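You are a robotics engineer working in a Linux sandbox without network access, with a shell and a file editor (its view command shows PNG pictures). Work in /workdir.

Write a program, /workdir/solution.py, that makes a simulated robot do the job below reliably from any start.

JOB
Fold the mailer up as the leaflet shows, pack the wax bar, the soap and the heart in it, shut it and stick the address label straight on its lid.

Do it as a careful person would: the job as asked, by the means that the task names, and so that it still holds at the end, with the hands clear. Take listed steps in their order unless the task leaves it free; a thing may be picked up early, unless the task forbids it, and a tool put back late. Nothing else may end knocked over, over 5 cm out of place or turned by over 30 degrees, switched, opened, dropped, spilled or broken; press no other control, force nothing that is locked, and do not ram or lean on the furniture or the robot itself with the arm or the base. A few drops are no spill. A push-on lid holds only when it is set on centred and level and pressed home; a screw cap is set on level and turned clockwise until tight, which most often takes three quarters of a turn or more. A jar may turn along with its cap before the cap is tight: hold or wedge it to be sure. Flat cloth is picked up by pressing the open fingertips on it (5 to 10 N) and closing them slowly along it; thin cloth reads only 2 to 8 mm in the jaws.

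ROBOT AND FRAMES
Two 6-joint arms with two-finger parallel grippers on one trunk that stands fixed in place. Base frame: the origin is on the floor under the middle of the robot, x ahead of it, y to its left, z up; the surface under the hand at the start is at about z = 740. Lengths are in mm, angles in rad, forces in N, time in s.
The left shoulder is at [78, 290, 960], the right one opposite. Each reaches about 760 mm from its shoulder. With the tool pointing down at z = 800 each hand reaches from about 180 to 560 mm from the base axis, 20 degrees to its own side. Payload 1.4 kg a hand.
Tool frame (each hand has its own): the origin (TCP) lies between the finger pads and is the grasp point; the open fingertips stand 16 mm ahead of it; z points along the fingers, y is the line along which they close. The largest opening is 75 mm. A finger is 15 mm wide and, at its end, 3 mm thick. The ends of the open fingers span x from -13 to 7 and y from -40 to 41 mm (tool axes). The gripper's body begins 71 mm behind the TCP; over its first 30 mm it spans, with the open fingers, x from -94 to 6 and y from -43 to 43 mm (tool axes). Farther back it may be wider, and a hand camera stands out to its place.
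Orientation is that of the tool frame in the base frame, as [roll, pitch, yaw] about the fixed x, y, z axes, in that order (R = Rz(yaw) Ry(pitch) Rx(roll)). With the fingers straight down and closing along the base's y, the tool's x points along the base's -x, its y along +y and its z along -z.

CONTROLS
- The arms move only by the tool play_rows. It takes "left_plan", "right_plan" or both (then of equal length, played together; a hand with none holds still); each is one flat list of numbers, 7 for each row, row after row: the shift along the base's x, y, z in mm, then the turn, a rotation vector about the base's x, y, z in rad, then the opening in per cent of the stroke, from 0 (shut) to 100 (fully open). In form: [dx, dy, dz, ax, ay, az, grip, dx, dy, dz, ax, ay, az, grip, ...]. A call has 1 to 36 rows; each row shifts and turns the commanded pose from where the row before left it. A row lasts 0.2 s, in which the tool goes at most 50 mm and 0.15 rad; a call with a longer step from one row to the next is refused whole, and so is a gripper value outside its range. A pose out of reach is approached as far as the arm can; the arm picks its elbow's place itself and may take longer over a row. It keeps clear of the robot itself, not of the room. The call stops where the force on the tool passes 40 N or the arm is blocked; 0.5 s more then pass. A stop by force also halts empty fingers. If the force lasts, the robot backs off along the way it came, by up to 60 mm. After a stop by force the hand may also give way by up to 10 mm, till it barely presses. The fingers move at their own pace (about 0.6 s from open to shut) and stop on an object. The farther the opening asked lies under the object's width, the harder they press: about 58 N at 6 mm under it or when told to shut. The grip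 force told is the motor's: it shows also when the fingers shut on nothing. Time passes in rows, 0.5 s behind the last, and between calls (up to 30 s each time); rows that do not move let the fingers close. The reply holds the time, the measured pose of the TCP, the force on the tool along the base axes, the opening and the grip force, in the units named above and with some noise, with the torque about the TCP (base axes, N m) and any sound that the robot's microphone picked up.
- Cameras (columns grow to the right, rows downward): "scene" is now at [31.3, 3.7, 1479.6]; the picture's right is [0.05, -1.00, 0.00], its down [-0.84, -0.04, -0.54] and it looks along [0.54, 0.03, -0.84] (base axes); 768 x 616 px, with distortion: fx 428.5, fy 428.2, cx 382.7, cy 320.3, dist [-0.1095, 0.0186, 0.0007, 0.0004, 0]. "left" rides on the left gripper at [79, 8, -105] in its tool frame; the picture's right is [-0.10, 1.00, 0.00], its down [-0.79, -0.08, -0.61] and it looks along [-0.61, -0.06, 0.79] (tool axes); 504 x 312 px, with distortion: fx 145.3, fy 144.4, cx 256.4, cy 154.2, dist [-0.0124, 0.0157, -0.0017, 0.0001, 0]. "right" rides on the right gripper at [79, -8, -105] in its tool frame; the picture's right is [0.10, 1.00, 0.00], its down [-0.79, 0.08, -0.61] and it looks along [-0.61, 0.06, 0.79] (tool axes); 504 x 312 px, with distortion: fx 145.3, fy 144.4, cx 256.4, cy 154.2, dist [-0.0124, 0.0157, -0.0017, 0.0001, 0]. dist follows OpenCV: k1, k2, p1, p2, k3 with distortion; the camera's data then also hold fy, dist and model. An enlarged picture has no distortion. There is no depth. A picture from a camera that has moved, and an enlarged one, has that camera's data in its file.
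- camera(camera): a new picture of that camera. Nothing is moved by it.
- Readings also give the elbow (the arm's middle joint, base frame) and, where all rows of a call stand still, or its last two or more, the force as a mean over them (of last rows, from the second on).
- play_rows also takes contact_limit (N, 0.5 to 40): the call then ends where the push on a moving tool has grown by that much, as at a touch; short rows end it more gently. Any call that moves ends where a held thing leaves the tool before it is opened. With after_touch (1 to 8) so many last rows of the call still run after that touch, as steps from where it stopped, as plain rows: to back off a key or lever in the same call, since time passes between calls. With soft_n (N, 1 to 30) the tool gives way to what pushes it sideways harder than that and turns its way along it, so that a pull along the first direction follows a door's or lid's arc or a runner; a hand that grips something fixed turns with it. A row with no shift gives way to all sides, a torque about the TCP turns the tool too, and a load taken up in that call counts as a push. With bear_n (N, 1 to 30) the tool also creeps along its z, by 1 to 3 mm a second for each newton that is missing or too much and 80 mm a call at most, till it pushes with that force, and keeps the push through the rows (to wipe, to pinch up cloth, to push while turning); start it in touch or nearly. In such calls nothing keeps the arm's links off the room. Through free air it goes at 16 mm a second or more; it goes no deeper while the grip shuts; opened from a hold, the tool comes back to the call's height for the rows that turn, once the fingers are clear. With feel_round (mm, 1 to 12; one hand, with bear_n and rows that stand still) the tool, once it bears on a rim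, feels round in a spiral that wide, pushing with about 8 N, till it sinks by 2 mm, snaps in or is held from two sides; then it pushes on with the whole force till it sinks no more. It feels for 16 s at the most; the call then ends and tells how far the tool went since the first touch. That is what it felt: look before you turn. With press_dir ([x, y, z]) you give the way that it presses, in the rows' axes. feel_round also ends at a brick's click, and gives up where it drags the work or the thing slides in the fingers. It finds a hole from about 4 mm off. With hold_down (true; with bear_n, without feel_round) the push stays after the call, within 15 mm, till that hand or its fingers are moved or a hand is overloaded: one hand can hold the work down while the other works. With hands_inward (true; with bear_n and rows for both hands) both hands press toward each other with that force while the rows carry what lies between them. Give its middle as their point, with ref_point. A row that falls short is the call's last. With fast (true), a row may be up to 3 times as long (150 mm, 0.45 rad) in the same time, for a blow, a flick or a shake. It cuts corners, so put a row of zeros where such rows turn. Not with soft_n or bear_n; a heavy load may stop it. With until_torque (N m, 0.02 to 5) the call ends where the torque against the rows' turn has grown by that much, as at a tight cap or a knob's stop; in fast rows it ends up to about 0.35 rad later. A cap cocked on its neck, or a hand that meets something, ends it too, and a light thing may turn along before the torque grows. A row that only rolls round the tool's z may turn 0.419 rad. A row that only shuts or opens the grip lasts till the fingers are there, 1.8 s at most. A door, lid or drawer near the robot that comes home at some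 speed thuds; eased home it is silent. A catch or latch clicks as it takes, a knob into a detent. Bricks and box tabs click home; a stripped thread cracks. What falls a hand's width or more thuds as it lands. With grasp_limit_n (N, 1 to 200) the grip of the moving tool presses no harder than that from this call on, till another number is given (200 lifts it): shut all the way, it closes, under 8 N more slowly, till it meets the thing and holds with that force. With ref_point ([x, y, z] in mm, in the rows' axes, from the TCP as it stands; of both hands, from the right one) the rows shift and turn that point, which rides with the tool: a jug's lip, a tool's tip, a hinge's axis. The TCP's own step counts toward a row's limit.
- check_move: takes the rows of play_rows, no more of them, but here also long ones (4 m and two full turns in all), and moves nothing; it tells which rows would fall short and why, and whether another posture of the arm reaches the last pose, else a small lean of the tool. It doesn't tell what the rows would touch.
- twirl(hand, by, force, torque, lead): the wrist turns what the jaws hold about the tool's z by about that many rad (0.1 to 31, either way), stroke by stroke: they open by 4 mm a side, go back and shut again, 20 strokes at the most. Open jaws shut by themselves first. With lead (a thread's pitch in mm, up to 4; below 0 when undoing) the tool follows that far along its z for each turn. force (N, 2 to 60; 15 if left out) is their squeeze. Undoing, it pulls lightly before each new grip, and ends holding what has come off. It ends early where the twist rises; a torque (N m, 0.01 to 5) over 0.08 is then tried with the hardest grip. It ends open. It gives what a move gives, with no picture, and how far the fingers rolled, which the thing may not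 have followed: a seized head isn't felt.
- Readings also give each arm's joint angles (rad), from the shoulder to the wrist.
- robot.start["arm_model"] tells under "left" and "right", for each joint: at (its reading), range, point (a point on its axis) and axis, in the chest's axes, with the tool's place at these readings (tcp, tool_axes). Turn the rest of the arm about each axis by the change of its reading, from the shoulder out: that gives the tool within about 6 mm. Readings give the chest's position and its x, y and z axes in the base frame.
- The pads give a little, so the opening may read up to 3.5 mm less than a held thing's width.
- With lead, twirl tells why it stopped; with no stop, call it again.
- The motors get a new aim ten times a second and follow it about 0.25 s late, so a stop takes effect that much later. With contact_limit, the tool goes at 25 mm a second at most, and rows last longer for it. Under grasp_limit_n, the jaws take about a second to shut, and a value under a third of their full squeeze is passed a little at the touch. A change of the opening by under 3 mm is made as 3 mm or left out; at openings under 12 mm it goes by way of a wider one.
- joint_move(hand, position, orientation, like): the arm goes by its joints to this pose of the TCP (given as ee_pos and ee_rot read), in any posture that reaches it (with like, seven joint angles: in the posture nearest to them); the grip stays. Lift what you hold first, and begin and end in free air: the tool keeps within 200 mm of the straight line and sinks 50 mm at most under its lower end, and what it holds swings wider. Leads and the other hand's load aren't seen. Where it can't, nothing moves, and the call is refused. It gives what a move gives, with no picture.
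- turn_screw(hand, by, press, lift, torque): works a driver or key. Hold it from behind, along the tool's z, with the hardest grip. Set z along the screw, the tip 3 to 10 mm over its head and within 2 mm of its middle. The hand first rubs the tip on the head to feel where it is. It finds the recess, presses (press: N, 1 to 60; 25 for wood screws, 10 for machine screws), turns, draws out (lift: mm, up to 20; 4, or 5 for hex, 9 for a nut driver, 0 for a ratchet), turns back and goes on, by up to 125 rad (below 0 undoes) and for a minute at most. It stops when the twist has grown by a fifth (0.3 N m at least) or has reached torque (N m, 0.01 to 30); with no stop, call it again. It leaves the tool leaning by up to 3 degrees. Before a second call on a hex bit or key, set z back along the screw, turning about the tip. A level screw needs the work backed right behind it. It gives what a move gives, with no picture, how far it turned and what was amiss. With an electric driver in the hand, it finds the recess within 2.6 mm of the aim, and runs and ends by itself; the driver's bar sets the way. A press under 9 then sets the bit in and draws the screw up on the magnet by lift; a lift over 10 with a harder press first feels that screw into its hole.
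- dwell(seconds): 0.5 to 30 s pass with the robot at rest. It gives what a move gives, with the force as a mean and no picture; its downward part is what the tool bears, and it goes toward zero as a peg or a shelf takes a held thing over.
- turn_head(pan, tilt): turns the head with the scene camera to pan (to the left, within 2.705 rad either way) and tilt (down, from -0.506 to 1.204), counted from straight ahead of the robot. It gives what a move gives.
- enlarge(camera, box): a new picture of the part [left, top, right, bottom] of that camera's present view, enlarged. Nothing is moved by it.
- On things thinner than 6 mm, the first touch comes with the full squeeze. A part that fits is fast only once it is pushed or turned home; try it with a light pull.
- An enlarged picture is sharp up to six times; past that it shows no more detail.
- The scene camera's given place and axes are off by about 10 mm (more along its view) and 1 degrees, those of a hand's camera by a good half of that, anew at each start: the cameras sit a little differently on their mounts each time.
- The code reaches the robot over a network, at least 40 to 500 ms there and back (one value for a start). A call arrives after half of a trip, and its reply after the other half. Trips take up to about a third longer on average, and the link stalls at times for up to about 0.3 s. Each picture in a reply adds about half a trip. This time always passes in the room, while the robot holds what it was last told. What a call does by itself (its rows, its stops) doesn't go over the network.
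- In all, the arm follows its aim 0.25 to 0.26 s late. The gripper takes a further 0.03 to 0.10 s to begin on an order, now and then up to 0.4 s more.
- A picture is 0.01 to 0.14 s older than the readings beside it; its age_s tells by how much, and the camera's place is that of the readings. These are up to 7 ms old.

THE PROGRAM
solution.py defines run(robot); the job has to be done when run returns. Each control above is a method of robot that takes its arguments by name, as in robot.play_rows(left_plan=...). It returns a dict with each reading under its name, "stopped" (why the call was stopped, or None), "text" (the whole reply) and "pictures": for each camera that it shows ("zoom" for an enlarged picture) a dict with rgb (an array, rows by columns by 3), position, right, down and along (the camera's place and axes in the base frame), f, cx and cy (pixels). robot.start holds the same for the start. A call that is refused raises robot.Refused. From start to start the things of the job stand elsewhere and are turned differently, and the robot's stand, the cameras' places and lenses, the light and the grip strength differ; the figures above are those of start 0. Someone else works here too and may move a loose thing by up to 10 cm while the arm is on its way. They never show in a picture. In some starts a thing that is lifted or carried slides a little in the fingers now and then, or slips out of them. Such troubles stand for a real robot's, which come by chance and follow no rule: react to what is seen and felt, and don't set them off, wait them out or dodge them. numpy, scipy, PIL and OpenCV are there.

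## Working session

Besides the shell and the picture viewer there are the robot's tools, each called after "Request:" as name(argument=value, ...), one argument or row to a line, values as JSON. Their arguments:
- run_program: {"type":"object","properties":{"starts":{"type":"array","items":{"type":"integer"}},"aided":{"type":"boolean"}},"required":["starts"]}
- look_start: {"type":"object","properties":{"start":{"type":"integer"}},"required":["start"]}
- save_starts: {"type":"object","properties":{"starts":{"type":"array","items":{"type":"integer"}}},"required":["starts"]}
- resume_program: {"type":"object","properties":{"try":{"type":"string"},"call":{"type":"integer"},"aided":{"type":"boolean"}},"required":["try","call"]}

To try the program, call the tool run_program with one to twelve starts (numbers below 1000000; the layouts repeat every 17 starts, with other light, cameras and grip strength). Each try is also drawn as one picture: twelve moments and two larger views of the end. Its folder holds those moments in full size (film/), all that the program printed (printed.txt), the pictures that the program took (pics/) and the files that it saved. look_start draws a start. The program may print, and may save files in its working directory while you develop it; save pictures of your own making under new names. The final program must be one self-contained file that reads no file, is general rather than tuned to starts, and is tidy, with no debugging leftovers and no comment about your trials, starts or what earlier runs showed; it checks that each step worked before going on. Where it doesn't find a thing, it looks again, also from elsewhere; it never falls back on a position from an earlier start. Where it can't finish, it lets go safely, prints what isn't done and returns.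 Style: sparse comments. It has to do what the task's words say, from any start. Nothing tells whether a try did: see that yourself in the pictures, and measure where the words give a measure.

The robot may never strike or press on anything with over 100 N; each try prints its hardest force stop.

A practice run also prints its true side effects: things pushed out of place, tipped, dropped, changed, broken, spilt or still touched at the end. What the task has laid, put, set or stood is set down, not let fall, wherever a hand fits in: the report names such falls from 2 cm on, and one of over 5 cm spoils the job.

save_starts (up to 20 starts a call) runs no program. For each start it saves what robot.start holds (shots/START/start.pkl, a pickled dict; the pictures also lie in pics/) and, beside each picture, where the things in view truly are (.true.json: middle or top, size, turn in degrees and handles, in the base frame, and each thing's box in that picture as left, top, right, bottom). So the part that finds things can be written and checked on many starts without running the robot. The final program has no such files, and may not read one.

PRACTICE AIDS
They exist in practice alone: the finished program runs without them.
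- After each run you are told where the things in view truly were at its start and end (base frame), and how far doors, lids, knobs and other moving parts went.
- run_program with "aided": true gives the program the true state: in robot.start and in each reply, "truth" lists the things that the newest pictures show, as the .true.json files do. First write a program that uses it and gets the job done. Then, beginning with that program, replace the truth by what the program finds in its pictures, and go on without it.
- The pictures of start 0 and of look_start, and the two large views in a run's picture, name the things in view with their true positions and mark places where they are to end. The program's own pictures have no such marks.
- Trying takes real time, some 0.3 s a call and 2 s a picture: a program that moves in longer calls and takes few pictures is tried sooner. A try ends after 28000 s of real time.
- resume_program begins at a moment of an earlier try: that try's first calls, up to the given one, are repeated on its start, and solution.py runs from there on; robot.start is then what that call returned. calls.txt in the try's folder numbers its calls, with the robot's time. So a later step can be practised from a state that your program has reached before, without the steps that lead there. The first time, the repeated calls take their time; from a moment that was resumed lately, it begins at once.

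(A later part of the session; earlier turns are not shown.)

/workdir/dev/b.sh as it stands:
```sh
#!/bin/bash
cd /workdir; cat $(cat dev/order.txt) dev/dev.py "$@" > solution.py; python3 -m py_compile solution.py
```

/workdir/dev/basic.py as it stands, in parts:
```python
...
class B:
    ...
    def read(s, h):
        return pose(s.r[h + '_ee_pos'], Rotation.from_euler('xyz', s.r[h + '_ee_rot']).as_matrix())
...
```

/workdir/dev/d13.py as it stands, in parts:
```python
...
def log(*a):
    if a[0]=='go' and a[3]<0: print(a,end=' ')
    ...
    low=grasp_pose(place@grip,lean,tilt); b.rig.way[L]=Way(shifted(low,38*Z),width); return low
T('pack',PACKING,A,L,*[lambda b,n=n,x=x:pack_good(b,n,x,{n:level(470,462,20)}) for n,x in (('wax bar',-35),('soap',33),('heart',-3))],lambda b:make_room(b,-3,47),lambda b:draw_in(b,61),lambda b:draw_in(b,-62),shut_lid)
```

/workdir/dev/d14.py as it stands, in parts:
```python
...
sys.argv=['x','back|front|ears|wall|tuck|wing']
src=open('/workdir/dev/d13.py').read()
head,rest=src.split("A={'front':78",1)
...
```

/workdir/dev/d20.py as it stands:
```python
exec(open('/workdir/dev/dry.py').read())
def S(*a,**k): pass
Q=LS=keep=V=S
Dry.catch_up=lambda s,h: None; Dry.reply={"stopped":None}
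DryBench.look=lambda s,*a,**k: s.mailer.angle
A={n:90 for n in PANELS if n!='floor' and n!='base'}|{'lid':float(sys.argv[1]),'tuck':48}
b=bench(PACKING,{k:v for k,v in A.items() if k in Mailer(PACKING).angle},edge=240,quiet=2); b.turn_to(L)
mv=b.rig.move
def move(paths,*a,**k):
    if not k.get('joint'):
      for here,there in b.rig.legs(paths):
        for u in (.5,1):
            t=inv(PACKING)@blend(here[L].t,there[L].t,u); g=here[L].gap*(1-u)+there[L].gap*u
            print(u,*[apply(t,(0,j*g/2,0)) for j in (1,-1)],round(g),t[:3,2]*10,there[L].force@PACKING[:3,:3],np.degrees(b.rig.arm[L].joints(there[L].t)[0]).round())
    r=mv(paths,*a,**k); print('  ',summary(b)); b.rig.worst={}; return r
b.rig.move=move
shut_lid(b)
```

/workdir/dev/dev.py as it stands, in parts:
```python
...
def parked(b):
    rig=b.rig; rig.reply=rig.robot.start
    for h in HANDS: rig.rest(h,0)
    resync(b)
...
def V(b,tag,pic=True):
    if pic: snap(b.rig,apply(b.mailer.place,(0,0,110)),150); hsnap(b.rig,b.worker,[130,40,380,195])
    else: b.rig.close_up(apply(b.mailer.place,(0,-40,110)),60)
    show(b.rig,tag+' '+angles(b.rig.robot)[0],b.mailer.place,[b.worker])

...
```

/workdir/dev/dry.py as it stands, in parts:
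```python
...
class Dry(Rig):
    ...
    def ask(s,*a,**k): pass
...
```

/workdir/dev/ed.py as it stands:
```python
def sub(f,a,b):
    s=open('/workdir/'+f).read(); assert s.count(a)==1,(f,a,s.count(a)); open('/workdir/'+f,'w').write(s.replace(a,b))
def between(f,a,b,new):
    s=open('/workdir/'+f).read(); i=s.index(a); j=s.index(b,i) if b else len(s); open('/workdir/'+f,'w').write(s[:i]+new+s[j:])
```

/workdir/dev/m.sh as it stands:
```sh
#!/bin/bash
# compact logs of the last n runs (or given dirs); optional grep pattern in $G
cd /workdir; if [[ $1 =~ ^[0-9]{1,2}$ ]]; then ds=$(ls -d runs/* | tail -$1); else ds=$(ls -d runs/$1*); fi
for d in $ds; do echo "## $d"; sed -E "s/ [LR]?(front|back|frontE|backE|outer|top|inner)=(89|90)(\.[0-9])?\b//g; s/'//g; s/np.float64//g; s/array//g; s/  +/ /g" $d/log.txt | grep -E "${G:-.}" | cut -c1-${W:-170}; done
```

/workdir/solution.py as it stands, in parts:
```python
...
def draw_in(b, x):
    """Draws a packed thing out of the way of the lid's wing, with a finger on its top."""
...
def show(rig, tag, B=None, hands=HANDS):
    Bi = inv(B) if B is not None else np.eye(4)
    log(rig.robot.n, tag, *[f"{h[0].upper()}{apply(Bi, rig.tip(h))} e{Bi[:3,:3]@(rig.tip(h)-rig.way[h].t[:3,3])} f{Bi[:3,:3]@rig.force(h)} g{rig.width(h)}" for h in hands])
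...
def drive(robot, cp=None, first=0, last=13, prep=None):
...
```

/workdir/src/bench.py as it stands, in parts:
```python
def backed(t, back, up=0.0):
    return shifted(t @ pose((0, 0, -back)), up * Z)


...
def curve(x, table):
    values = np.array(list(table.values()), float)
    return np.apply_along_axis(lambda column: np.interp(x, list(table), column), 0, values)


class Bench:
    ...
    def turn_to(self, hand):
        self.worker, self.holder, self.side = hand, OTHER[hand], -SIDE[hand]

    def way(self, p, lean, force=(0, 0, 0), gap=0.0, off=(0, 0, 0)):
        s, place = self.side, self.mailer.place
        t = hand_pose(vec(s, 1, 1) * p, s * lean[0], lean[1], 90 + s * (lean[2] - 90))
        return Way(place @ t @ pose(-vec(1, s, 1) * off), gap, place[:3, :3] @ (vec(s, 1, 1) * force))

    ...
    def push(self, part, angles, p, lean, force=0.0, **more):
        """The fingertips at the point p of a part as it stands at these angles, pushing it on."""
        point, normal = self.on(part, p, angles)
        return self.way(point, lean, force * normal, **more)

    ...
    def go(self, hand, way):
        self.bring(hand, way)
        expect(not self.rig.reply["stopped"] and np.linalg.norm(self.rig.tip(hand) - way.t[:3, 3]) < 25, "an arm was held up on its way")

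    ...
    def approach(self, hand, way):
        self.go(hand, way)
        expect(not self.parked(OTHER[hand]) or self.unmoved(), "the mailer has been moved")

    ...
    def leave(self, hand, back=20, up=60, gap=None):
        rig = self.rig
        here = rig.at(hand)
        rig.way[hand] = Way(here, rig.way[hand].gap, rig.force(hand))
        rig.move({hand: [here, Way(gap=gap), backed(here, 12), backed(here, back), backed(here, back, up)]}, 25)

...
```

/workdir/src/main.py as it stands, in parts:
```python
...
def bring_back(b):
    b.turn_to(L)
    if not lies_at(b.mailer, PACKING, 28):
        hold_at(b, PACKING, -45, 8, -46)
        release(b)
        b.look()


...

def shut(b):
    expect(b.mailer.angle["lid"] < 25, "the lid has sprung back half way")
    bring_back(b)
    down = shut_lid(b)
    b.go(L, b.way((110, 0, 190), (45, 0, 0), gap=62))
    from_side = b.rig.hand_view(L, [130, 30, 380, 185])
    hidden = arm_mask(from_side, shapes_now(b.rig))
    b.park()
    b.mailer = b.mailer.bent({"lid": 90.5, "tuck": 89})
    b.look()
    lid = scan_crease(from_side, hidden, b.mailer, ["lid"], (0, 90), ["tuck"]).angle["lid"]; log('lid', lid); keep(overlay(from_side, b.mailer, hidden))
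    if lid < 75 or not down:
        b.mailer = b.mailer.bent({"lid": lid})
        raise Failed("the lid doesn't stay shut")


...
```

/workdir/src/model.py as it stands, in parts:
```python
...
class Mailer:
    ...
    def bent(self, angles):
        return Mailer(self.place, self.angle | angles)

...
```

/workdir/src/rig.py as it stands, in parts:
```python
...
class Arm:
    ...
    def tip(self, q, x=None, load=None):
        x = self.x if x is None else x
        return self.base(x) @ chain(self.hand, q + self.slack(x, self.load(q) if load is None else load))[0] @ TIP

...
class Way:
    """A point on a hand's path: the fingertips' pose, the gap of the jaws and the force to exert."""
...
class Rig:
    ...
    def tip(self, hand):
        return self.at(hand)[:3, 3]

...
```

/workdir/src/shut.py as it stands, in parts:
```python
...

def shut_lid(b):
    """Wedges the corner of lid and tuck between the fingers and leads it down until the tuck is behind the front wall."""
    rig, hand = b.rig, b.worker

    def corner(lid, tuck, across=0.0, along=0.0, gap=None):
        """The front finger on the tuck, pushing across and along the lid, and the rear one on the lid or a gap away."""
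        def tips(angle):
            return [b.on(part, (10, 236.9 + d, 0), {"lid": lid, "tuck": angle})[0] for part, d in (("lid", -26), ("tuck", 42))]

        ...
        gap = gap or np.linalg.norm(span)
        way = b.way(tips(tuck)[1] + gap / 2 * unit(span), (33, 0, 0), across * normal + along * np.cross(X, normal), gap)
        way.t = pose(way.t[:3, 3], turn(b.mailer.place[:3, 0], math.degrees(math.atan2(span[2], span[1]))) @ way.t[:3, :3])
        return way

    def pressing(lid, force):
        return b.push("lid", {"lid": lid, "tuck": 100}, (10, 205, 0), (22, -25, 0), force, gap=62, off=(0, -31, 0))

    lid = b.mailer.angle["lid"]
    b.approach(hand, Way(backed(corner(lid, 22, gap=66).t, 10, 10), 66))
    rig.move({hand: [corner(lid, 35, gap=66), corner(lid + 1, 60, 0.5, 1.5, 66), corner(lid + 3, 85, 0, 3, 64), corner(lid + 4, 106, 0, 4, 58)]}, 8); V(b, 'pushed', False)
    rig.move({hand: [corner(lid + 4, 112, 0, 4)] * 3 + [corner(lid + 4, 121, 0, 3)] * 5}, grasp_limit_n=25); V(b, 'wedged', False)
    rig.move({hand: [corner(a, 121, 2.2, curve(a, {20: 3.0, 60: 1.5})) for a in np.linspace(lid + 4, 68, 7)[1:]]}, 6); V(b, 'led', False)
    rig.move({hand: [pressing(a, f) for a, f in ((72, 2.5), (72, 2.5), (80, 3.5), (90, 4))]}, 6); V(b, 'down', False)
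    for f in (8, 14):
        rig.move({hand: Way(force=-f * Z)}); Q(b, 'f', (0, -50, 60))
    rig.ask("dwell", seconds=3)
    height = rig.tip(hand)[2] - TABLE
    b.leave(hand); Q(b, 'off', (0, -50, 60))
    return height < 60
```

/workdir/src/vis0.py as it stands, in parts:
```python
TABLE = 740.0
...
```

```bash
cd /workdir && python3 - <<'E'
exec(open('dev/ed.py').read())
between('src/shut.py','    def pressing(lid, force):',None,'''    lid = b.mailer.angle["lid"]
    b.approach(hand, Way(backed(corner(lid, 22, gap=66).t, 10, 10), 66))
    rig.move({hand: [corner(lid, 35, gap=66), corner(lid + 1, 60, 0.5, 1.5, 66), corner(lid + 3, 85, 0, 3, 64), corner(lid + 4, 106, 0, 4, 58)]}, 8); V(b, 'pushed', False)
    rig.move({hand: [corner(lid + 4, 112, 0, 4)] * 3 + [corner(lid + 4, 121, 0, 3)] * 5}, grasp_limit_n=25); V(b, 'wedged', False)
    rig.move({hand: [corner(a, 121, 2.2, curve(a, {20: 3.0, 60: 1.5})) for a in np.linspace(lid + 4, 68, 7)[1:]]}, 6); V(b, 'led', False)


def press_lid(b):
    """Presses the lid home with the rear finger while the front one swings over the front wall. Tells whether it went down."""
    rig, hand = b.rig, b.worker

    def pressing(lid, force, gap=62):
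        return b.push("lid", {"lid": lid, "tuck": 100}, (10, 205, 0), (22, -25, 0), force, gap=gap, off=(0, -gap / 2, 0))

    if b.parked(hand):
        b.approach(hand, pressing(45, 0))
    else:
        rig.move({hand: pressing(70, 2.5, 42)}, 6); V(b, 'swung', False)
    rig.move({hand: [pressing(a, f) for a, f in ((71, 2.5), (72, 2.5), (80, 3.5), (90, 4))]}, 6); V(b, 'down', False)
    for f in (8, 14):
        rig.move({hand: Way(force=-f * Z)}); Q(b, 'f', (0, -50, 60))
    rig.ask("dwell", seconds=3)
    height = rig.tip(hand)[2] - TABLE
    b.leave(hand); Q(b, 'off', (0, -50, 60))
    return height < 60
''')
sub('src/shut.py','def shut_lid(b):','def lead_lid(b):')
between('src/main.py','def shut(b):','    b.go(L, b.way((110','''def shut(b):
    b.turn_to(L)
    if b.mailer.angle["lid"] < 15:
        bring_back(b)
    if b.mailer.angle["lid"] < 60:
        lead_lid(b)
    down = press_lid(b)
''')
sub('src/main.py','''        b.mailer = b.mailer.bent({"lid": lid})
''','''        b.mailer = b.mailer.bent({"lid": lid, "tuck": curve(lid, {55: 62, 70: 95})})
''')
sub('dev/d13.py','lambda b:draw_in(b,-62),shut_lid)','lambda b:draw_in(b,-62),lead_lid,press_lid)')
sub('dev/d20.py','shut_lid(b)','lead_lid(b); press_lid(b)')
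sub('dev/d20.py',"'tuck':48","'tuck':int(sys.argv[2])")
E
python3 dev/d20.py 0 48 | tail -34 | head -16; echo; python3 dev/d20.py 47 62 | head -50; sed -n '/^def scan_crease/,/^def /p' src/track.py
```

```text
0.5 [-10.   -9.9 120. ] [-10.  -37.6  93.4] 38 [ 5.4  5.8 -6.1] [ 0.   0.2 -2.7] [ 56.  22. 134. -23. 127. -35.]
1 [-10.  -15.1 113.5] [-10.  -40.3  84.4] 38 [ 5.4  6.3 -5.5] [ 0.   0.2 -2.7] [ 56.  22. 134. -23. 127. -35.]
0.5 [-10.  -19.  106.3] [-10.  -41.3  75. ] 38 [ 5.4  6.8 -4.9] [ 0.   0.6 -2.6] [ 61.  32. 136. -40. 137. -42.]
1 [-10.  -22.9  98.9] [-10.  -42.3  65.7] 38 [ 5.4  7.2 -4.2] [ 0.   0.6 -2.6] [ 61.  32. 136. -40. 137. -42.]
   L:tuck -18, L:lid -1
0.5 [ -9.6 -20.2  97.3] [ -8.6 -50.   70.4] 40 [ 4.5  6.1 -6.6] [ 0.  -0.9 -2.3] [ 50.  24. 114.  15. 110. -15.]
1 [-10.  -18.5  94. ] [ -6.6 -56.6  76.7] 42 [ 3.6  4.1 -8.4] [ 0.  -0.9 -2.3] [ 50.  24. 114.  15. 110. -15.]
   L:tuck -10
0.5 [-10.  -18.8  93.3] [ -5.8 -66.   71.9] 52 [ 3.6  4.1 -8.4] [ 0.  -0.8 -2.4] [ 51.  25. 114.  14. 111. -14.]
1 [-10.  -19.   92.6] [ -5.  -75.3  67.1] 62 [ 3.6  4.1 -8.4] [ 0.  -0.8 -2.4] [ 51.  25. 114.  14. 111. -14.]
0.5 [-10.  -19.3  92. ] [ -5.  -75.5  66.4] 62 [ 3.6  4.1 -8.4] [ 0.  -0.8 -2.4] [ 51.  25. 114.  14. 111. -14.]
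1 [-10.  -19.5  91.3] [ -5.  -75.8  65.7] 62 [ 3.6  4.1 -8.4] [ 0.  -0.8 -2.4] [ 51.  25. 114.  14. 111. -14.]
0.5 [-10.  -21.   85.7] [ -5.  -77.3  60.1] 62 [ 3.6  4.1 -8.4] [ 0.  -0.6 -3.4] [ 52.  26. 115.  12. 111. -13.]
1 [-10.  -22.5  80.1] [ -5.  -78.8  54.5] 62 [ 3.6  4.1 -8.4] [ 0.  -0.6 -3.4] [ 52.  26. 115.  12. 111. -13.]
0.5 [-10.  -23.3  72.9] [ -5.  -79.5  47.3] 62 [ 3.6  4.1 -8.4] [ 0. -0. -4.] [ 52.  28. 116.   9. 111. -13.]
1 [-10.  -24.   65.7] [ -5.  -80.3  40.1] 62 [ 3.6  4.1 -8.4] [ 0. -0. -4.] [ 52.  28. 116.   9. 111. -13.]

   
0.5 [-12.7 -10.8 197.3] [-12.7 -67.3 163. ] 66 [ 5.4  4.3 -7.2] [0. 0. 0.] [ 51.   7. 122.  10. 110. -26.]
1 [-10.  -10.  184.1] [-10.  -66.4 149.9] 66 [ 5.4  4.3 -7.2] [0. 0. 0.] [ 51.   7. 122.  10. 110. -26.]
0.5 [-10.  -10.5 174.4] [-10.  -66.6 139.7] 66 [ 5.4  4.4 -7.1] [-0.   0.8 -1.4] [ 52.  10. 125.   5. 111. -26.]
1 [-10.  -10.9 164.7] [-10.  -66.7 129.5] 66 [ 5.4  4.5 -7.1] [-0.   0.8 -1.4] [ 52.  10. 125.   5. 111. -26.]
0.5 [-10.   -8.8 155.1] [-10.  -63.2 119.5] 65 [ 5.4  4.6 -7. ] [ 0.   2.3 -1.9] [ 51.  12. 127.  -2. 113. -28.]
1 [-10.   -6.8 145.5] [-10.  -59.7 109.5] 64 [ 5.4  4.7 -6.9] [ 0.   2.3 -1.9] [ 51.  12. 127.  -2. 113. -28.]
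0.5 [-10.   -3.7 138.7] [-10.  -53.8 104. ] 61 [ 5.4  4.8 -6.9] [-0.   3.1 -2.5] [ 50.  15. 129.  -6. 113. -29.]
1 [-10.   -0.6 132. ] [-10.  -47.9  98.5] 58 [ 5.4  4.8 -6.9] [-0.   3.1 -2.5] [ 50.  15. 129.  -6. 113. -29.]
   L:tuck -9
0.5 [-10.   -4.9 126.7] [-10.  -45.9  97.7] 50 [ 5.4  4.8 -6.9] [-0.   3.1 -2.5] [ 51.  15. 129.  -7. 113. -29.]
1 [-10.   -9.2 121.3] [-10.  -43.9  96.9] 42 [ 5.4  4.8 -6.9] [-0.   3.1 -2.5] [ 51.  15. 129.  -7. 113. -29.]
0.5 [-10.   -9.2 121.3] [-10.  -43.9  96.9] 42 [ 5.4  4.8 -6.9] [-0.   3.1 -2.5] [ 51.  15. 129.  -7. 113. -29.]
1 [-10.   -9.2 121.3] [-10.  -43.9  96.9] 42 [ 5.4  4.8 -6.9] [-0.   3.1 -2.5] [ 51.  15. 129.  -7. 113. -29.]
0.5 [-10.   -9.2 121.3] [-10.  -43.9  96.9] 42 [ 5.4  4.8 -6.9] [-0.   3.1 -2.5] [ 51.  15. 129.  -7. 113. -29.]
1 [-10.   -9.2 121.3] [-10.  -43.9  96.9] 42 [ 5.4  4.8 -6.9] [-0.   3.1 -2.5] [ 51.  15. 129.  -7. 113. -29.]
0.5 [-10.   -9.2 121.4] [-10.  -40.7  96. ] 40 [ 5.4  5.3 -6.5] [-0.   2.3 -1.9] [ 53.  18. 132. -15. 120. -32.]
1 [-10.   -9.2 121.3] [-10.  -37.5  95.3] 38 [ 5.4  5.7 -6.2] [-0.   2.3 -1.9] [ 53.  18. 132. -15. 120. -32.]
0.5 [-10.   -9.2 121.3] [-10.  -37.5  95.3] 38 [ 5.4  5.7 -6.2] [-0.   2.3 -1.9] [ 53.  18. 132. -15. 120. -32.]
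1 [-10.   -9.2 121.3] [-10.  -37.5  95.3] 38 [ 5.4  5.7 -6.2] [-0.   2.3 -1.9] [ 53.  18. 132. -15. 120. -32.]
0.5 [-10.   -9.2 121.3] [-10.  -37.5  95.3] 38 [ 5.4  5.7 -6.2] [-0.   2.3 -1.9] [ 53.  18. 132. -15. 120. -32.]
1 [-10.   -9.2 121.3] [-10.  -37.5  95.3] 38 [ 5.4  5.7 -6.2] [-0.   2.3 -1.9] [ 53.  18. 132. -15. 120. -32.]
0.5 [-10.   -9.2 121.3] [-10.  -37.5  95.3] 38 [ 5.4  5.7 -6.2] [-0.   2.3 -1.9] [ 53.  18. 132. -15. 120. -32.]
1 [-10.   -9.2 121.3] [-10.  -37.5  95.3] 38 [ 5.4  5.7 -6.2] [-0.   2.3 -1.9] [ 53.  18. 132. -15. 120. -32.]
0.5 [-10.   -9.2 121.3] [-10.  -37.5  95.3] 38 [ 5.4  5.7 -6.2] [-0.   2.3 -1.9] [ 53.  18. 132. -15. 120. -32.]
1 [-10.   -9.2 121.3] [-10.  -37.5  95.3] 38 [ 5.4  5.7 -6.2] [-0.   2.3 -1.9] [ 53.  18. 132. -15. 120. -32.]
   L:tuck -11, L:lid -6
0.5 [-10.  -10.6 119.6] [-10.  -38.2  92.8] 38 [ 5.4  5.8 -6. ] [-0.   0.1 -2.8] [ 55.  19. 133. -18. 123. -34.]
1 [-10.  -12.  117.9] [-10.  -38.9  90.4] 38 [ 5.4  6.  -5.9] [-0.   0.1 -2.8] [ 55.  19. 133. -18. 123. -34.]
0.5 [-10.  -13.2 116.1] [-10.  -39.5  88. ] 38 [ 5.4  6.1 -5.7] [ 0.   0.1 -2.7] [ 56.  21. 134. -22. 126. -35.]
1 [-10.  -14.5 114.3] [-10.  -40.1  85.6] 38 [ 5.4  6.3 -5.6] [ 0.   0.1 -2.7] [ 56.  21. 134. -22. 126. -35.]
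0.5 [-10.  -15.7 112.5] [-10.  -40.5  83.1] 38 [ 5.4  6.4 -5.4] [-0.   0.2 -2.7] [ 57.  24. 135. -26. 129. -36.]
1 [-10.  -16.9 110.6] [-10.  -41.   80.7] 38 [ 5.4  6.5 -5.3] [-0.   0.2 -2.7] [ 57.  24. 135. -26. 129. -36.]
0.5 [-10.  -18.  108.7] [-10.  -41.3  78.2] 38 [ 5.4  6.7 -5.1] [-0.   0.3 -2.6] [ 59.  26. 135. -31. 132. -38.]
1 [-10.  -19.1 106.8] [-10.  -41.7  75.7] 38 [ 5.4  6.8 -4.9] [-0.   0.3 -2.6] [ 59.  26. 135. -31. 132. -38.]
0.5 [-10.  -20.1 104.9] [-10.  -41.9  73.2] 38 [ 5.4  6.9 -4.8] [ 0.   0.4 -2.6] [ 60.  29. 136. -35. 135. -40.]
1 [-10.  -21.1 102.9] [-10.  -42.1  70.7] 38 [ 5.4  7.  -4.6] [ 0.   0.4 -2.6] [ 60.  29. 136. -35. 135. -40.]
0.5 [-10.  -22.  100.9] [-10.  -42.2  68.2] 38 [ 5.4  7.1 -4.4] [ 0.   0.6 -2.6] [ 61.  32. 136. -40. 137. -42.]
1 [-10.  -22.9  98.9] [-10.  -42.3  65.7] 38 [ 5.4  7.2 -4.2] [ 0.   0.6 -2.6] [ 61.  32. 136. -40. 137. -42.]
   L:tuck -11, L:lid -6
0.5 [ -9.6 -20.2  97.3] [ -8.6 -50.   70.4] 40 [ 4.5  6.1 -6.6] [ 0.  -0.9 -2.3] [ 50.  24. 114.  15. 110. -15.]
1 [-10.  -18.5  94. ] [ -6.6 -56.6  76.7] 42 [ 3.6  4.1 -8.4] [ 0.  -0.9 -2.3] [ 50.  24. 114.  15. 110. -15.]
   L:lid -8, L:tuck -8
0.5 [-10.  -18.8  93.3] [ -5.8 -66.   71.9] 52 [ 3.6  4.1 -8.4] [ 0.  -0.8 -2.4] [ 51.  25. 114.  14. 111. -14.]
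1 [-10.  -19.   92.6] [ -5.  -75.3  67.1] 62 [ 3.6  4.1 -8.4] [ 0.  -0.8 -2.4] [ 51.  25. 114.  14. 111. -14.]
0.5 [-10.  -19.3  92. ] [ -5.  -75.5  66.4] 62 [ 3.6  4.1 -8.4] [ 0.  -0.8 -2.4] [ 51.  25. 114.  14. 111. -14.]
1 [-10.  -19.5  91.3] [ -5.  -75.8  65.7] 62 [ 3.6  4.1 -8.4] [ 0.  -0.8 -2.4] [ 51.  25. 114.  14. 111. -14.]
0.5 [-10.  -21.   85.7] [ -5.  -77.3  60.1] 62 [ 3.6  4.1 -8.4] [ 0.  -0.6 -3.4] [ 52.  26. 115.  12. 111. -13.]
1 [-10.  -22.5  80.1] [ -5.  -78.8  54.5] 62 [ 3.6  4.1 -8.4] [ 0.  -0.6 -3.4] [ 52.  26. 115.  12. 111. -13.]
0.5 [-10.  -23.3  72.9] [ -5.  -79.5  47.3] 62 [ 3.6  4.1 -8.4] [ 0. -0. -4.] [ 52.  28. 116.   9. 111. -13.]
def scan_crease(view, hidden, mailer, names, angles, unsure=()):
    """The best fitting angle, the same for each of the named creases."""
    parts = [n for n in family(names[0]) if not any(n in family(u) for u in unsure if u in family(names[0]))]

    def score(a):
        return Edges(view, mailer.bent(dict.fromkeys(names, a)), parts, hidden).score()

    lever = np.linalg.norm(apply(inv(mailer.crease(names[0])), mailer.dots(parts))[:, ::2], axis=1).max()
    return mailer.bent(dict.fromkeys(names, float(max(np.arange(angles[0], angles[1] + 1, min(2, 180 / lever)), key=score))))


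def search_mailer(view, hidden, mailer, reach=112):
```

```bash
cd /workdir && W=200 dev/m.sh 084_start56 | awk '/==== 3/{f=1} /==== 5/{f=0} f' | cut -c1-200; echo; W=230 dev/m.sh 084_start63 | awk '/==== 12/{f=1} f' | cut -c1-230; cat src/label.py
```

```text
==== 3 folding the right ears
go left 9 0.0
look 0.81 [426.8 50.0 -23.9] front=79.2 back=82.2 LbackE=-17.5 RbackE=-16.0 front=79
look 0.92 [401.6 44.8 -88.7] front=86.6 back=81.4 LbackE=-17.5 RbackE=-16.0 front=87 @=(411, 52, 742, -88, 0)
192 front ear L[-60.7 -61.9 37.6] e[-1.1 -0.7 -0.7] f[-0.2 -0.2 -8. ] g2.9 R[ 56.2 -45.7 35.4] e[-0.1 -2.3 0.1] f[-0.2 -0.6 -0.2] g0.0
193 rest L[-60.8 -61.9 37.6] e[-1.2 -0.8 -0.7] f[-0.2 -0.2 -8. ] g2.9 R[117.7 -21.1 97.1] e[ 0.3 -0.2 -2.1] f[ 0.9 -0.3 0.8] g0.0
go right 8 0.0
208 back ear L[-60.7 -62.1 37.7] e[-1.1 -0.9 -0.6] f[-0.1 -0.1 -8.1] g2.9 R[52. 46.2 31.3] e[-1.5 1.7 1.5] f[-0.5 1.1 -0.3] g0.0
209 rest L[-60.7 -62.2 37.7] e[-1.1 -1. -0.6] f[-0.2 -0.1 -8.1] g2.9 R[118.3 16.5 94.5] e[-0. 1.8 -0.2] f[-0.1 0.2 0.2] g0.0
go right 2 0.0
look 0.94 [401.0 45.8 -89.0] front=78.8 back=70.4 LbackE=-17.5 RfrontE=94.7 RbackE=92.8 @=(411, 53, 741, -88, 0)
CHECKPOINT 3 call 213 t 458.6 cpu 26
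==== 4 folding the left ears
look 0.89 [401.0 45.8 -89.0] front=78.8 back=70.4 LbackE=-17.5 RfrontE=94.7 RbackE=92.8 RfrontE=94 front=79 RbackE=93 back=70
look 0.89 [385.2 -0.7 -89.9] front=86.5 back=70.9 LbackE=-17.5 RfrontE=94.7 RbackE=92.8 front=87 @=(396, 6, 741, -89, 0)
235 front ear L[-57.5 -44. 35.5] e[-1.2 -0.6 0.1] f[ 0.4 -0.9 -0.2] g0.0 R[ 58.8 -61.2 36.6] e[ 1.6 -0. -1.7] f[ 0.1 -0.1 -7.4] g2.9
236 rest L[-119.1 -23.9 98.9] e[-1.7 -2.9 -0.3] f[ 0.7 0.2 -0.9] g0.0 R[ 58.8 -61.3 36.6] e[ 1.6 -0.1 -1.7] f[ 0.2 -0.1 -7.4] g2.9
go left 6 0.0
251 back ear L[-56.9 50.9 31.9] e[-3.4 0.9 -0.1] f[ 1.6 1.1 -1.2] g0.0 R[ 75.6 -70.1 24.7] e[ 18.4 -8.9 -13.6] f[-1.7 0.1 -6.3] g2.6
252 rest L[-119.6 20.7 100.9] e[-1.3 -0.6 -0.7] f[ 0.1 -0.3 -0.2] g0.0 R[ 75.5 -70.2 24.7] e[ 18.3 -9. -13.6] f[-1.7 0.1 -6.3] g2.6
look 0.9 [381.6 -24.6 -93.7] front=78.9 back=66.7 LfrontE=97.3 LbackE=72.3 RfrontE=94.7 RbackE=92.8 LfrontE=97 @=(392, -18, 742, -93, 0)
RETRY an ear doesnt stay in
look 0.9 [381.5 -24.7 -93.7] front=78.9 back=66.7 LfrontE=97.3 LbackE=72.3 RfrontE=94.7 RbackE=92.8 
look 0.91 [381.6 -24.5 -93.7] front=78.9 back=66.7 LfrontE=97.3 LbackE=72.3 RfrontE=94.7 RbackE=92.8 front=79 back=66 LbackE=72
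look 0.9 [388.1 -0.4 -90.4] front=86.5 back=67.2 LfrontE=97.3 LbackE=72.3 RfrontE=94.7 RbackE=92.8 front=87 @=(398, 6, 741, -89, 0)
274 back ear L[-53. 54.4 33.7] e[0.4 2.4 1.2] f[ 0. 0.2 -0.1] g0.0 R[ 57.8 -63.3 35.1] e[-0.3 0.3 -3.2] f[ 1.4 -0.4 -5.3] g2.9
275 rest L[-118.8 23.7 104.3] e[-0.5 -0.2 0.6] f[ 0.2 0.1 -0.5] g0.0 R[ 57.7 -63.4 35.1] e[-0.4 0.2 -3.2] f[ 1.4 -0.4 -5.3] g2.9
look 0.89 [388.1 -0.5 -90.3] front=78.9 back=67.4 LfrontE=97.2 LbackE=96.3 RfrontE=94.7 RbackE=92.8 Llid wing=12 @=(398, 7, 741, -89, 0)
CHECKPOINT 4 call 279 t 610.9 cpu 35

==== 12 sticking the label on
label [ 374.4 -358.2 816.5] -127.12 0.98
(0, -1) 25.0
label [ 371.9 -356.8 814.9] -126.55 1.0
515 up R[ -1.8 -26.4 89. ] e[ 0.4 -1.4 -3. ] f[ 0.2 -0.6 1.2] g0.0
go right 1 0.0
look 0.43 [417.4 44.2 -60.6] front=88.8 lid=90.5 tuck=89.0 Lwing=88.2 Ltop=87.4 Linner=87.2 Rwing=87.2 lid=91 tuck flap=88 Rlid wing=89
in hand 0.0 [-0. -0.2 -3.9] [-7. 0. 0.]
RETRY the label is not in the fingers
look 0.5 [418.0 44.7 -60.3] front=88.8 lid=90.5 tuck=89.0 Lwing=88.2 Ltop=87.4 Linner=87.2 Rwing=87.2 
label [ 374.3 -358.1 816.5] -127.15 0.99
(0, -1) 25.0
label [ 371.7 -356.8 815.9] -126.54 0.99
532 up R[ -2.6 -25.6 91.4] e[ 0.6 -3.9 -2.6] f[ 0.2 2.5 -0.9] g0.4
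go right 1 0.0
look 0.4 [417.6 44.2 -60.2] front=88.8 lid=90.5 tuck=89.0 Lwing=88.2 Ltop=87.4 Linner=87.2 Rwing=87.2 
in hand 0.99 [4. 0.6 1.3] [-5.1 1.2 -0.5]
in hand 1.0 [0.7 0.6 1.8] [-4.8 1.1 -0.1]
541 lying R[ -7. -31.3 6.7] e[-2.5 -0.5 1. ] f[-0. 1.8 0.1] g0.4
545 off R[ -6.5 -81.9 35.7] e[-2. -3.9 -5.3] f[0.1 2.6 0. ] g14.2
go right 13 0.0
558 end L[-437.9 45.7 222.8] e[ 2.3 -0.5 2.9] f[-0.3 -0.1 -2.3] g0.0 R[ 340.4 -401.5 216.7] e[-1.1 -1.8 -3.3] f[-0. -0.4 2.5] g0.0
CHECKPOINT 12 call 558 t 1178.4 cpu 77
==== 13 checking the label
look 0.5 [417.7 44.3 -60.4] front=88.8 lid=90.5 tuck=89.0 Lwing=88.2 Ltop=87.4 Linner=87.2 Rwing=87.2 
on lid 0.79 [17.5 3. 64. ] -1.15
CHECKPOINT 13 call 560 t 1178.4 cpu 78


LABEL = flat_outline(vec((32, -42), (32, 42)))
FEEDER_TOP = 816.5


def whiteness(view, blot):
    return cv2.morphologyEx(view.rgb.min(2), cv2.MORPH_CLOSE, np.ones((blot, blot), np.uint8)).astype(np.float32)


def search_label(view, hidden, middle, reach, yaws):
    """Where on the level of middle a white label stands out most from the ground round it."""
    cell, k = 2.5, 29
    n = int(reach / cell) + k
    grid = middle + cell * np.moveaxis(np.mgrid[-n:n + 1, -n:n + 1, :1], 0, -1)[:, :, 0]
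    uv = view.project(grid)
    white = np.log(view.sample(whiteness(view, 3), uv, 90) + 15)
    white[view.sample(hidden, uv) > 0.5] = np.log(90)
    best = (-1e9, None)
    for yaw in yaws:
        inner, outer = (cv2.fillPoly(np.zeros((2 * k + 1,) * 2, np.uint8), [np.int32((p @ turn(Z, yaw)[:2, :2].T / cell + k)[:, ::-1] * 16)], 1, shift=4)
                        for p in (LABEL, LABEL + 12 * np.sign(LABEL)))
        outer[inner > 0] = 0
        score = cv2.matchTemplate(white.astype(np.float32), np.float32(inner / inner.sum() - outer / outer.sum()), cv2.TM_CCORR)
        i, j = np.unravel_index(score.argmax(), score.shape)
        best = max(best, (score[i, j], pose(grid[i + k, j + k], turn(Z, yaw))), key=lambda b: b[0])
    return best[1]


def fit_label(view, hidden, place, spread, reaches=(14, 8, 4, 2, 2)):
    """Fits the label's pose, free to change by about spread (mm and degrees); gives it with the share of its rim that fits."""
    rim, along = (np.column_stack([p, np.zeros(len(p))]) for p in along_polygon(LABEL, 2.0))
    scale = view.f[0] / np.linalg.norm(place[:3, 3] - view.pose[:3, 3])
    white, x = whiteness(view, int(3 * scale) | 1), np.zeros(6)

    def model(x):
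        return place @ nudge(x * spread * np.repeat((1, DEG), 3))

    for reach in scale * vec(*reaches) / 1.5:
        uv = view.project(apply(model(x), rim))
        normal = view.project(apply(model(x), rim + np.cross(along, Z))) - uv
        side = view.project(apply(model(x), rim + along)) - uv
        across = side[:, ::-1] * (1, -1) / (np.linalg.norm(side, axis=1, keepdims=True) + 1e-9)
        normal = across * np.sign((across * normal).sum(1, keepdims=True))
        s = np.arange(-reach - 2, reach + 2.01, 0.25)
        line = ndimage.gaussian_filter1d(view.sample(white, uv[:, None] + s[None, :, None] * normal[:, None]), 2, axis=1)
        drop = (line[:, :-16] - line[:, 16:]) * np.minimum(line[:, :-16] / np.percentile(line, 85), 1) ** 3
        uv = uv + s[8 + drop.argmax(1), None] * normal
        free = view.inside(uv, 4) & (view.sample(hidden, uv) < 0.5)
        ok = free & (drop.max(1) > 0.2 * np.percentile(line, 85))

        def error(x):
            return np.concatenate([((view.project(apply(model(x), rim)) - uv) * normal).sum(1) * ok, 0.3 * x])

        fit = optimize.least_squares(error, x, loss="cauchy", f_scale=max(reach / 4, 0.7), max_nfev=15)
        x = fit.x
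    return model(x), (ok & (np.abs(fit.fun[:-6]) < max(1.2, 0.7 * scale))).sum() / max(free.sum(), 50)


def find_label(b):
    """Finds the label on its feeder, where need be with the right hand's camera."""
    rig, middle = b.rig, vec(450, -420, FEEDER_TOP)
    for y in (None, -330, -450):
        if y:
            b.go(R, Way(hand_pose((400, y, FEEDER_TOP + 170), -10, 0, 180), 75))
        view = rig.hand_view(R) if y else rig.close_up(middle, 300)
        place = search_label(view, arm_mask(view, shapes_now(rig)), middle, 230, range(-180, 0, 4))
        view = view if y else rig.close_up(place[:3, 3], 110)
        place, share = fit_label(view, arm_mask(view, shapes_now(rig)), place, vec(10, 10, 0, 0, 0, 10))
        log('label', place[:3, 3], yaw_of(place), share)
        if share > 0.6:
            return place
    raise Failed("the label is not to be seen on its feeder")


def label_pinch(slant, roll, pitch=45, depth=14):
    """The hand's pose in the label's frame when it holds the label's near end."""
    return pose((0, depth - 42, 0), turn(X, -pitch) @ frame(turn(Z, slant) @ Y, roll * Z))


def take_label(b):
    """Peels the label off its feeder. Gives its pose in the hand."""
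    rig, arm = b.rig, b.rig.arm[R]
    place = find_label(b)

    def merit(choice):
        shapes = [Shape(arm, backed(place @ label_pinch(*choice), back), 34) for back in (0, 50)]
        return min(min(s.room * 100, s.off_trunk(), 25) for s in shapes) - 0.2 * abs(choice[0])

    choice = max(((slant, roll) for slant in range(-30, 11, 5) for roll in (1, -1)), key=merit); log(choice, merit(choice))
    b.go(R, Way(backed(place @ label_pinch(*choice), 45, 10), 34))
    view = rig.hand_view(R, [150, 60, 360, 190]); keep(view.rgb)
    place, share = fit_label(view, arm_mask(view, shapes_now(rig)[1:]), place, vec(10, 10, 3, 0, 0, 5))
    log('label', place[:3, 3], yaw_of(place), share)
    expect(share > 0.6, "the label is not where it was")
    place[:3, 3] = view.on_level(view.project(place[:3, 3]), FEEDER_TOP)[0]
    pinch = place @ label_pinch(*choice, 45, 14 + 2 * b.tries)
    rig.move({R: [backed(pinch, 25), pinch]}, 6)
    rig.settle(R, pinch[:3, 3])
    low = rig.way[R].t
    rig.move({R: [Way(shifted(low, 12 * s * Z), 34 * (1 - s)) for s in (0.2, 0.4, 0.6, 0.8, 1, 1, 1)]}, grasp_limit_n=GRIP)
    rig.move({R: [shifted(low, 30 * Z), shifted(low, 90 * Z)]}, 6); LS(b, place, 'up', False)
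    return inv(label_pinch(*choice, 0, 10))


def label_goal(b):
    return b.mailer.place @ pose((20, 0, 64))


def label_in_hand(rig, held):
    """The label's pose in the hand, with its shift and turn in the fingers as they are seen."""
    view, pinch = rig.close_up((rig.at(R) @ held)[:3, 3], 130), pose((0, -32, 0))
    drooping = rig.at(R) @ held @ pinch @ pose((0, 0, 0), turn(X, -7)) @ inv(pinch)
    seen, share = fit_label(view, arm_mask(view, shapes_now(rig)), drooping, vec(5, 3, 1, 4, 1, 5), (20, 12, 6, 3, 2)); keep(view.rgb)
    change = inv(rig.at(R) @ held) @ seen
    log('in hand', share, change[:3, 3], rotvec(change[:3, :3]) / DEG)
    expect(share > 0.45, "the label is not in the fingers")
    return held @ pinch @ level(apply(change, pinch[:3, 3])[0], 0, yaw_of(change), 0) @ inv(pinch)


def stick_label(b, held):
    rig = b.rig

    def hanging(up, pitch=34):
        return label_goal(b) @ pose((0, 42, up), turn(X, -pitch)) @ pose((0, -42, 0)) @ inv(held)

    def finger(x, y, up=0.0, force=0.0):
        return Way(label_goal(b) @ hand_pose((x, y, up), -30, 8, 170), 0, -force * Z)

    for _ in range(3):
        b.bring(R, Way(hanging(90, 16), 0), 85)
        if b.unmoved():
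            break
    for up in (80, 74):
        rig.move({R: hanging(up, 16)}, 10)
        held = label_in_hand(rig, held)
    goal = label_goal(b)
    rig.move({R: hanging(26)}, 14)
    rig.move({R: [hanging(12), hanging(3)]}, 4)
    rig.move({R: goal @ pose((0, -22, 1), turn(X, -28)) @ pose((0, 22, 0)) @ inv(held)}, 4); LS(b, goal, 'lying', False)
    b.go(L, Way(backed(finger(0, 22).t, 20, 30), 0))
    rig.move({L: [finger(0, 22, 6), finger(0, 22), finger(0, 22, 0, 7)]}, 6)
    end = rig.way[R].t
    rig.move({R: [Way(end @ pose((0, 6 * np.sign(end[2, 1]), 0)), 14)] * 3})
    rig.move({R: [shifted(rig.way[R].t, -back * goal[:3, 1] + up * Z) for back, up in ((25, 0), (50, 30))]}, 4); LS(b, goal, 'off', False)
    b.park(R)
    rig.move({L: [finger(0, 22), finger(0, 22, 8)]}, 8)
    for x, y in ((0, -10), (0, -34), (-22, -34), (-22, 0), (-22, 34), (0, 34), (22, 34), (22, 0), (22, -34)):
        rig.move({L: [finger(x, y, 8), finger(x, y), finger(x, y, 0, 6), finger(x, y), finger(x, y, 8)]}, 12)
    b.leave(L)
    b.park(L); S(b, 'end', rad=150)


def check_label(b):
    rig = b.rig
    b.look()
    view = rig.close_up(label_goal(b)[:3, 3], 130)
    hidden = arm_mask(view, shapes_now(rig))
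    place = search_label(view, hidden, label_goal(b)[:3, 3], 30, yaw_of(b.mailer.place) + np.arange(-20, 21, 4))
    place, share = fit_label(view, hidden, place, vec(10, 10, 0, 0, 0, 10))
    on_lid = inv(b.mailer.place) @ place; log('on lid', share, on_lid[:3, 3], yaw_of(on_lid))
    expect(share > 0.6 and abs(on_lid[0, 3]) < 55 and abs(on_lid[1, 3] - 1.5) < 16, "the label is not all on the lid")
    expect(abs(yaw_of(on_lid)) < 5, "the label is askew")
```

```bash
cd /workdir && cat > dev/e44.py <<'E'
def snap(rig,p,rad=200,tag=''): pass
def hsnap(rig,h,box=None): pass
def Q(b,tag,p=None,hands=None): show(b.rig,tag,b.mailer.place,hands or [b.worker])
def V(b,tag,pic=True): Q(b,tag)
def LS(b,place,tag,hand=True): show(b.rig,tag,place,[R])
FAULT=[0]
def run(robot):
    FAULT[0]=int(robot.start['left_ee_pos'][0])%3==0; log('FAULT',FAULT[0]); drive(robot)
E
dev/b.sh dev/e44.py && sed -i 's/np.linspace(lid + 4, 68, 7)/np.linspace(lid + 4, 45 if FAULT[0] and not b.tries else 68, 7)/' solution.py && grep -c FAULT solution.py && python3 dev/d13.py pack | tail -3
```

```text
3
pack 5 : L:left wing -4
pack 6 : L:tuck -18, L:lid -6
pack 7 : L:tuck -11
```

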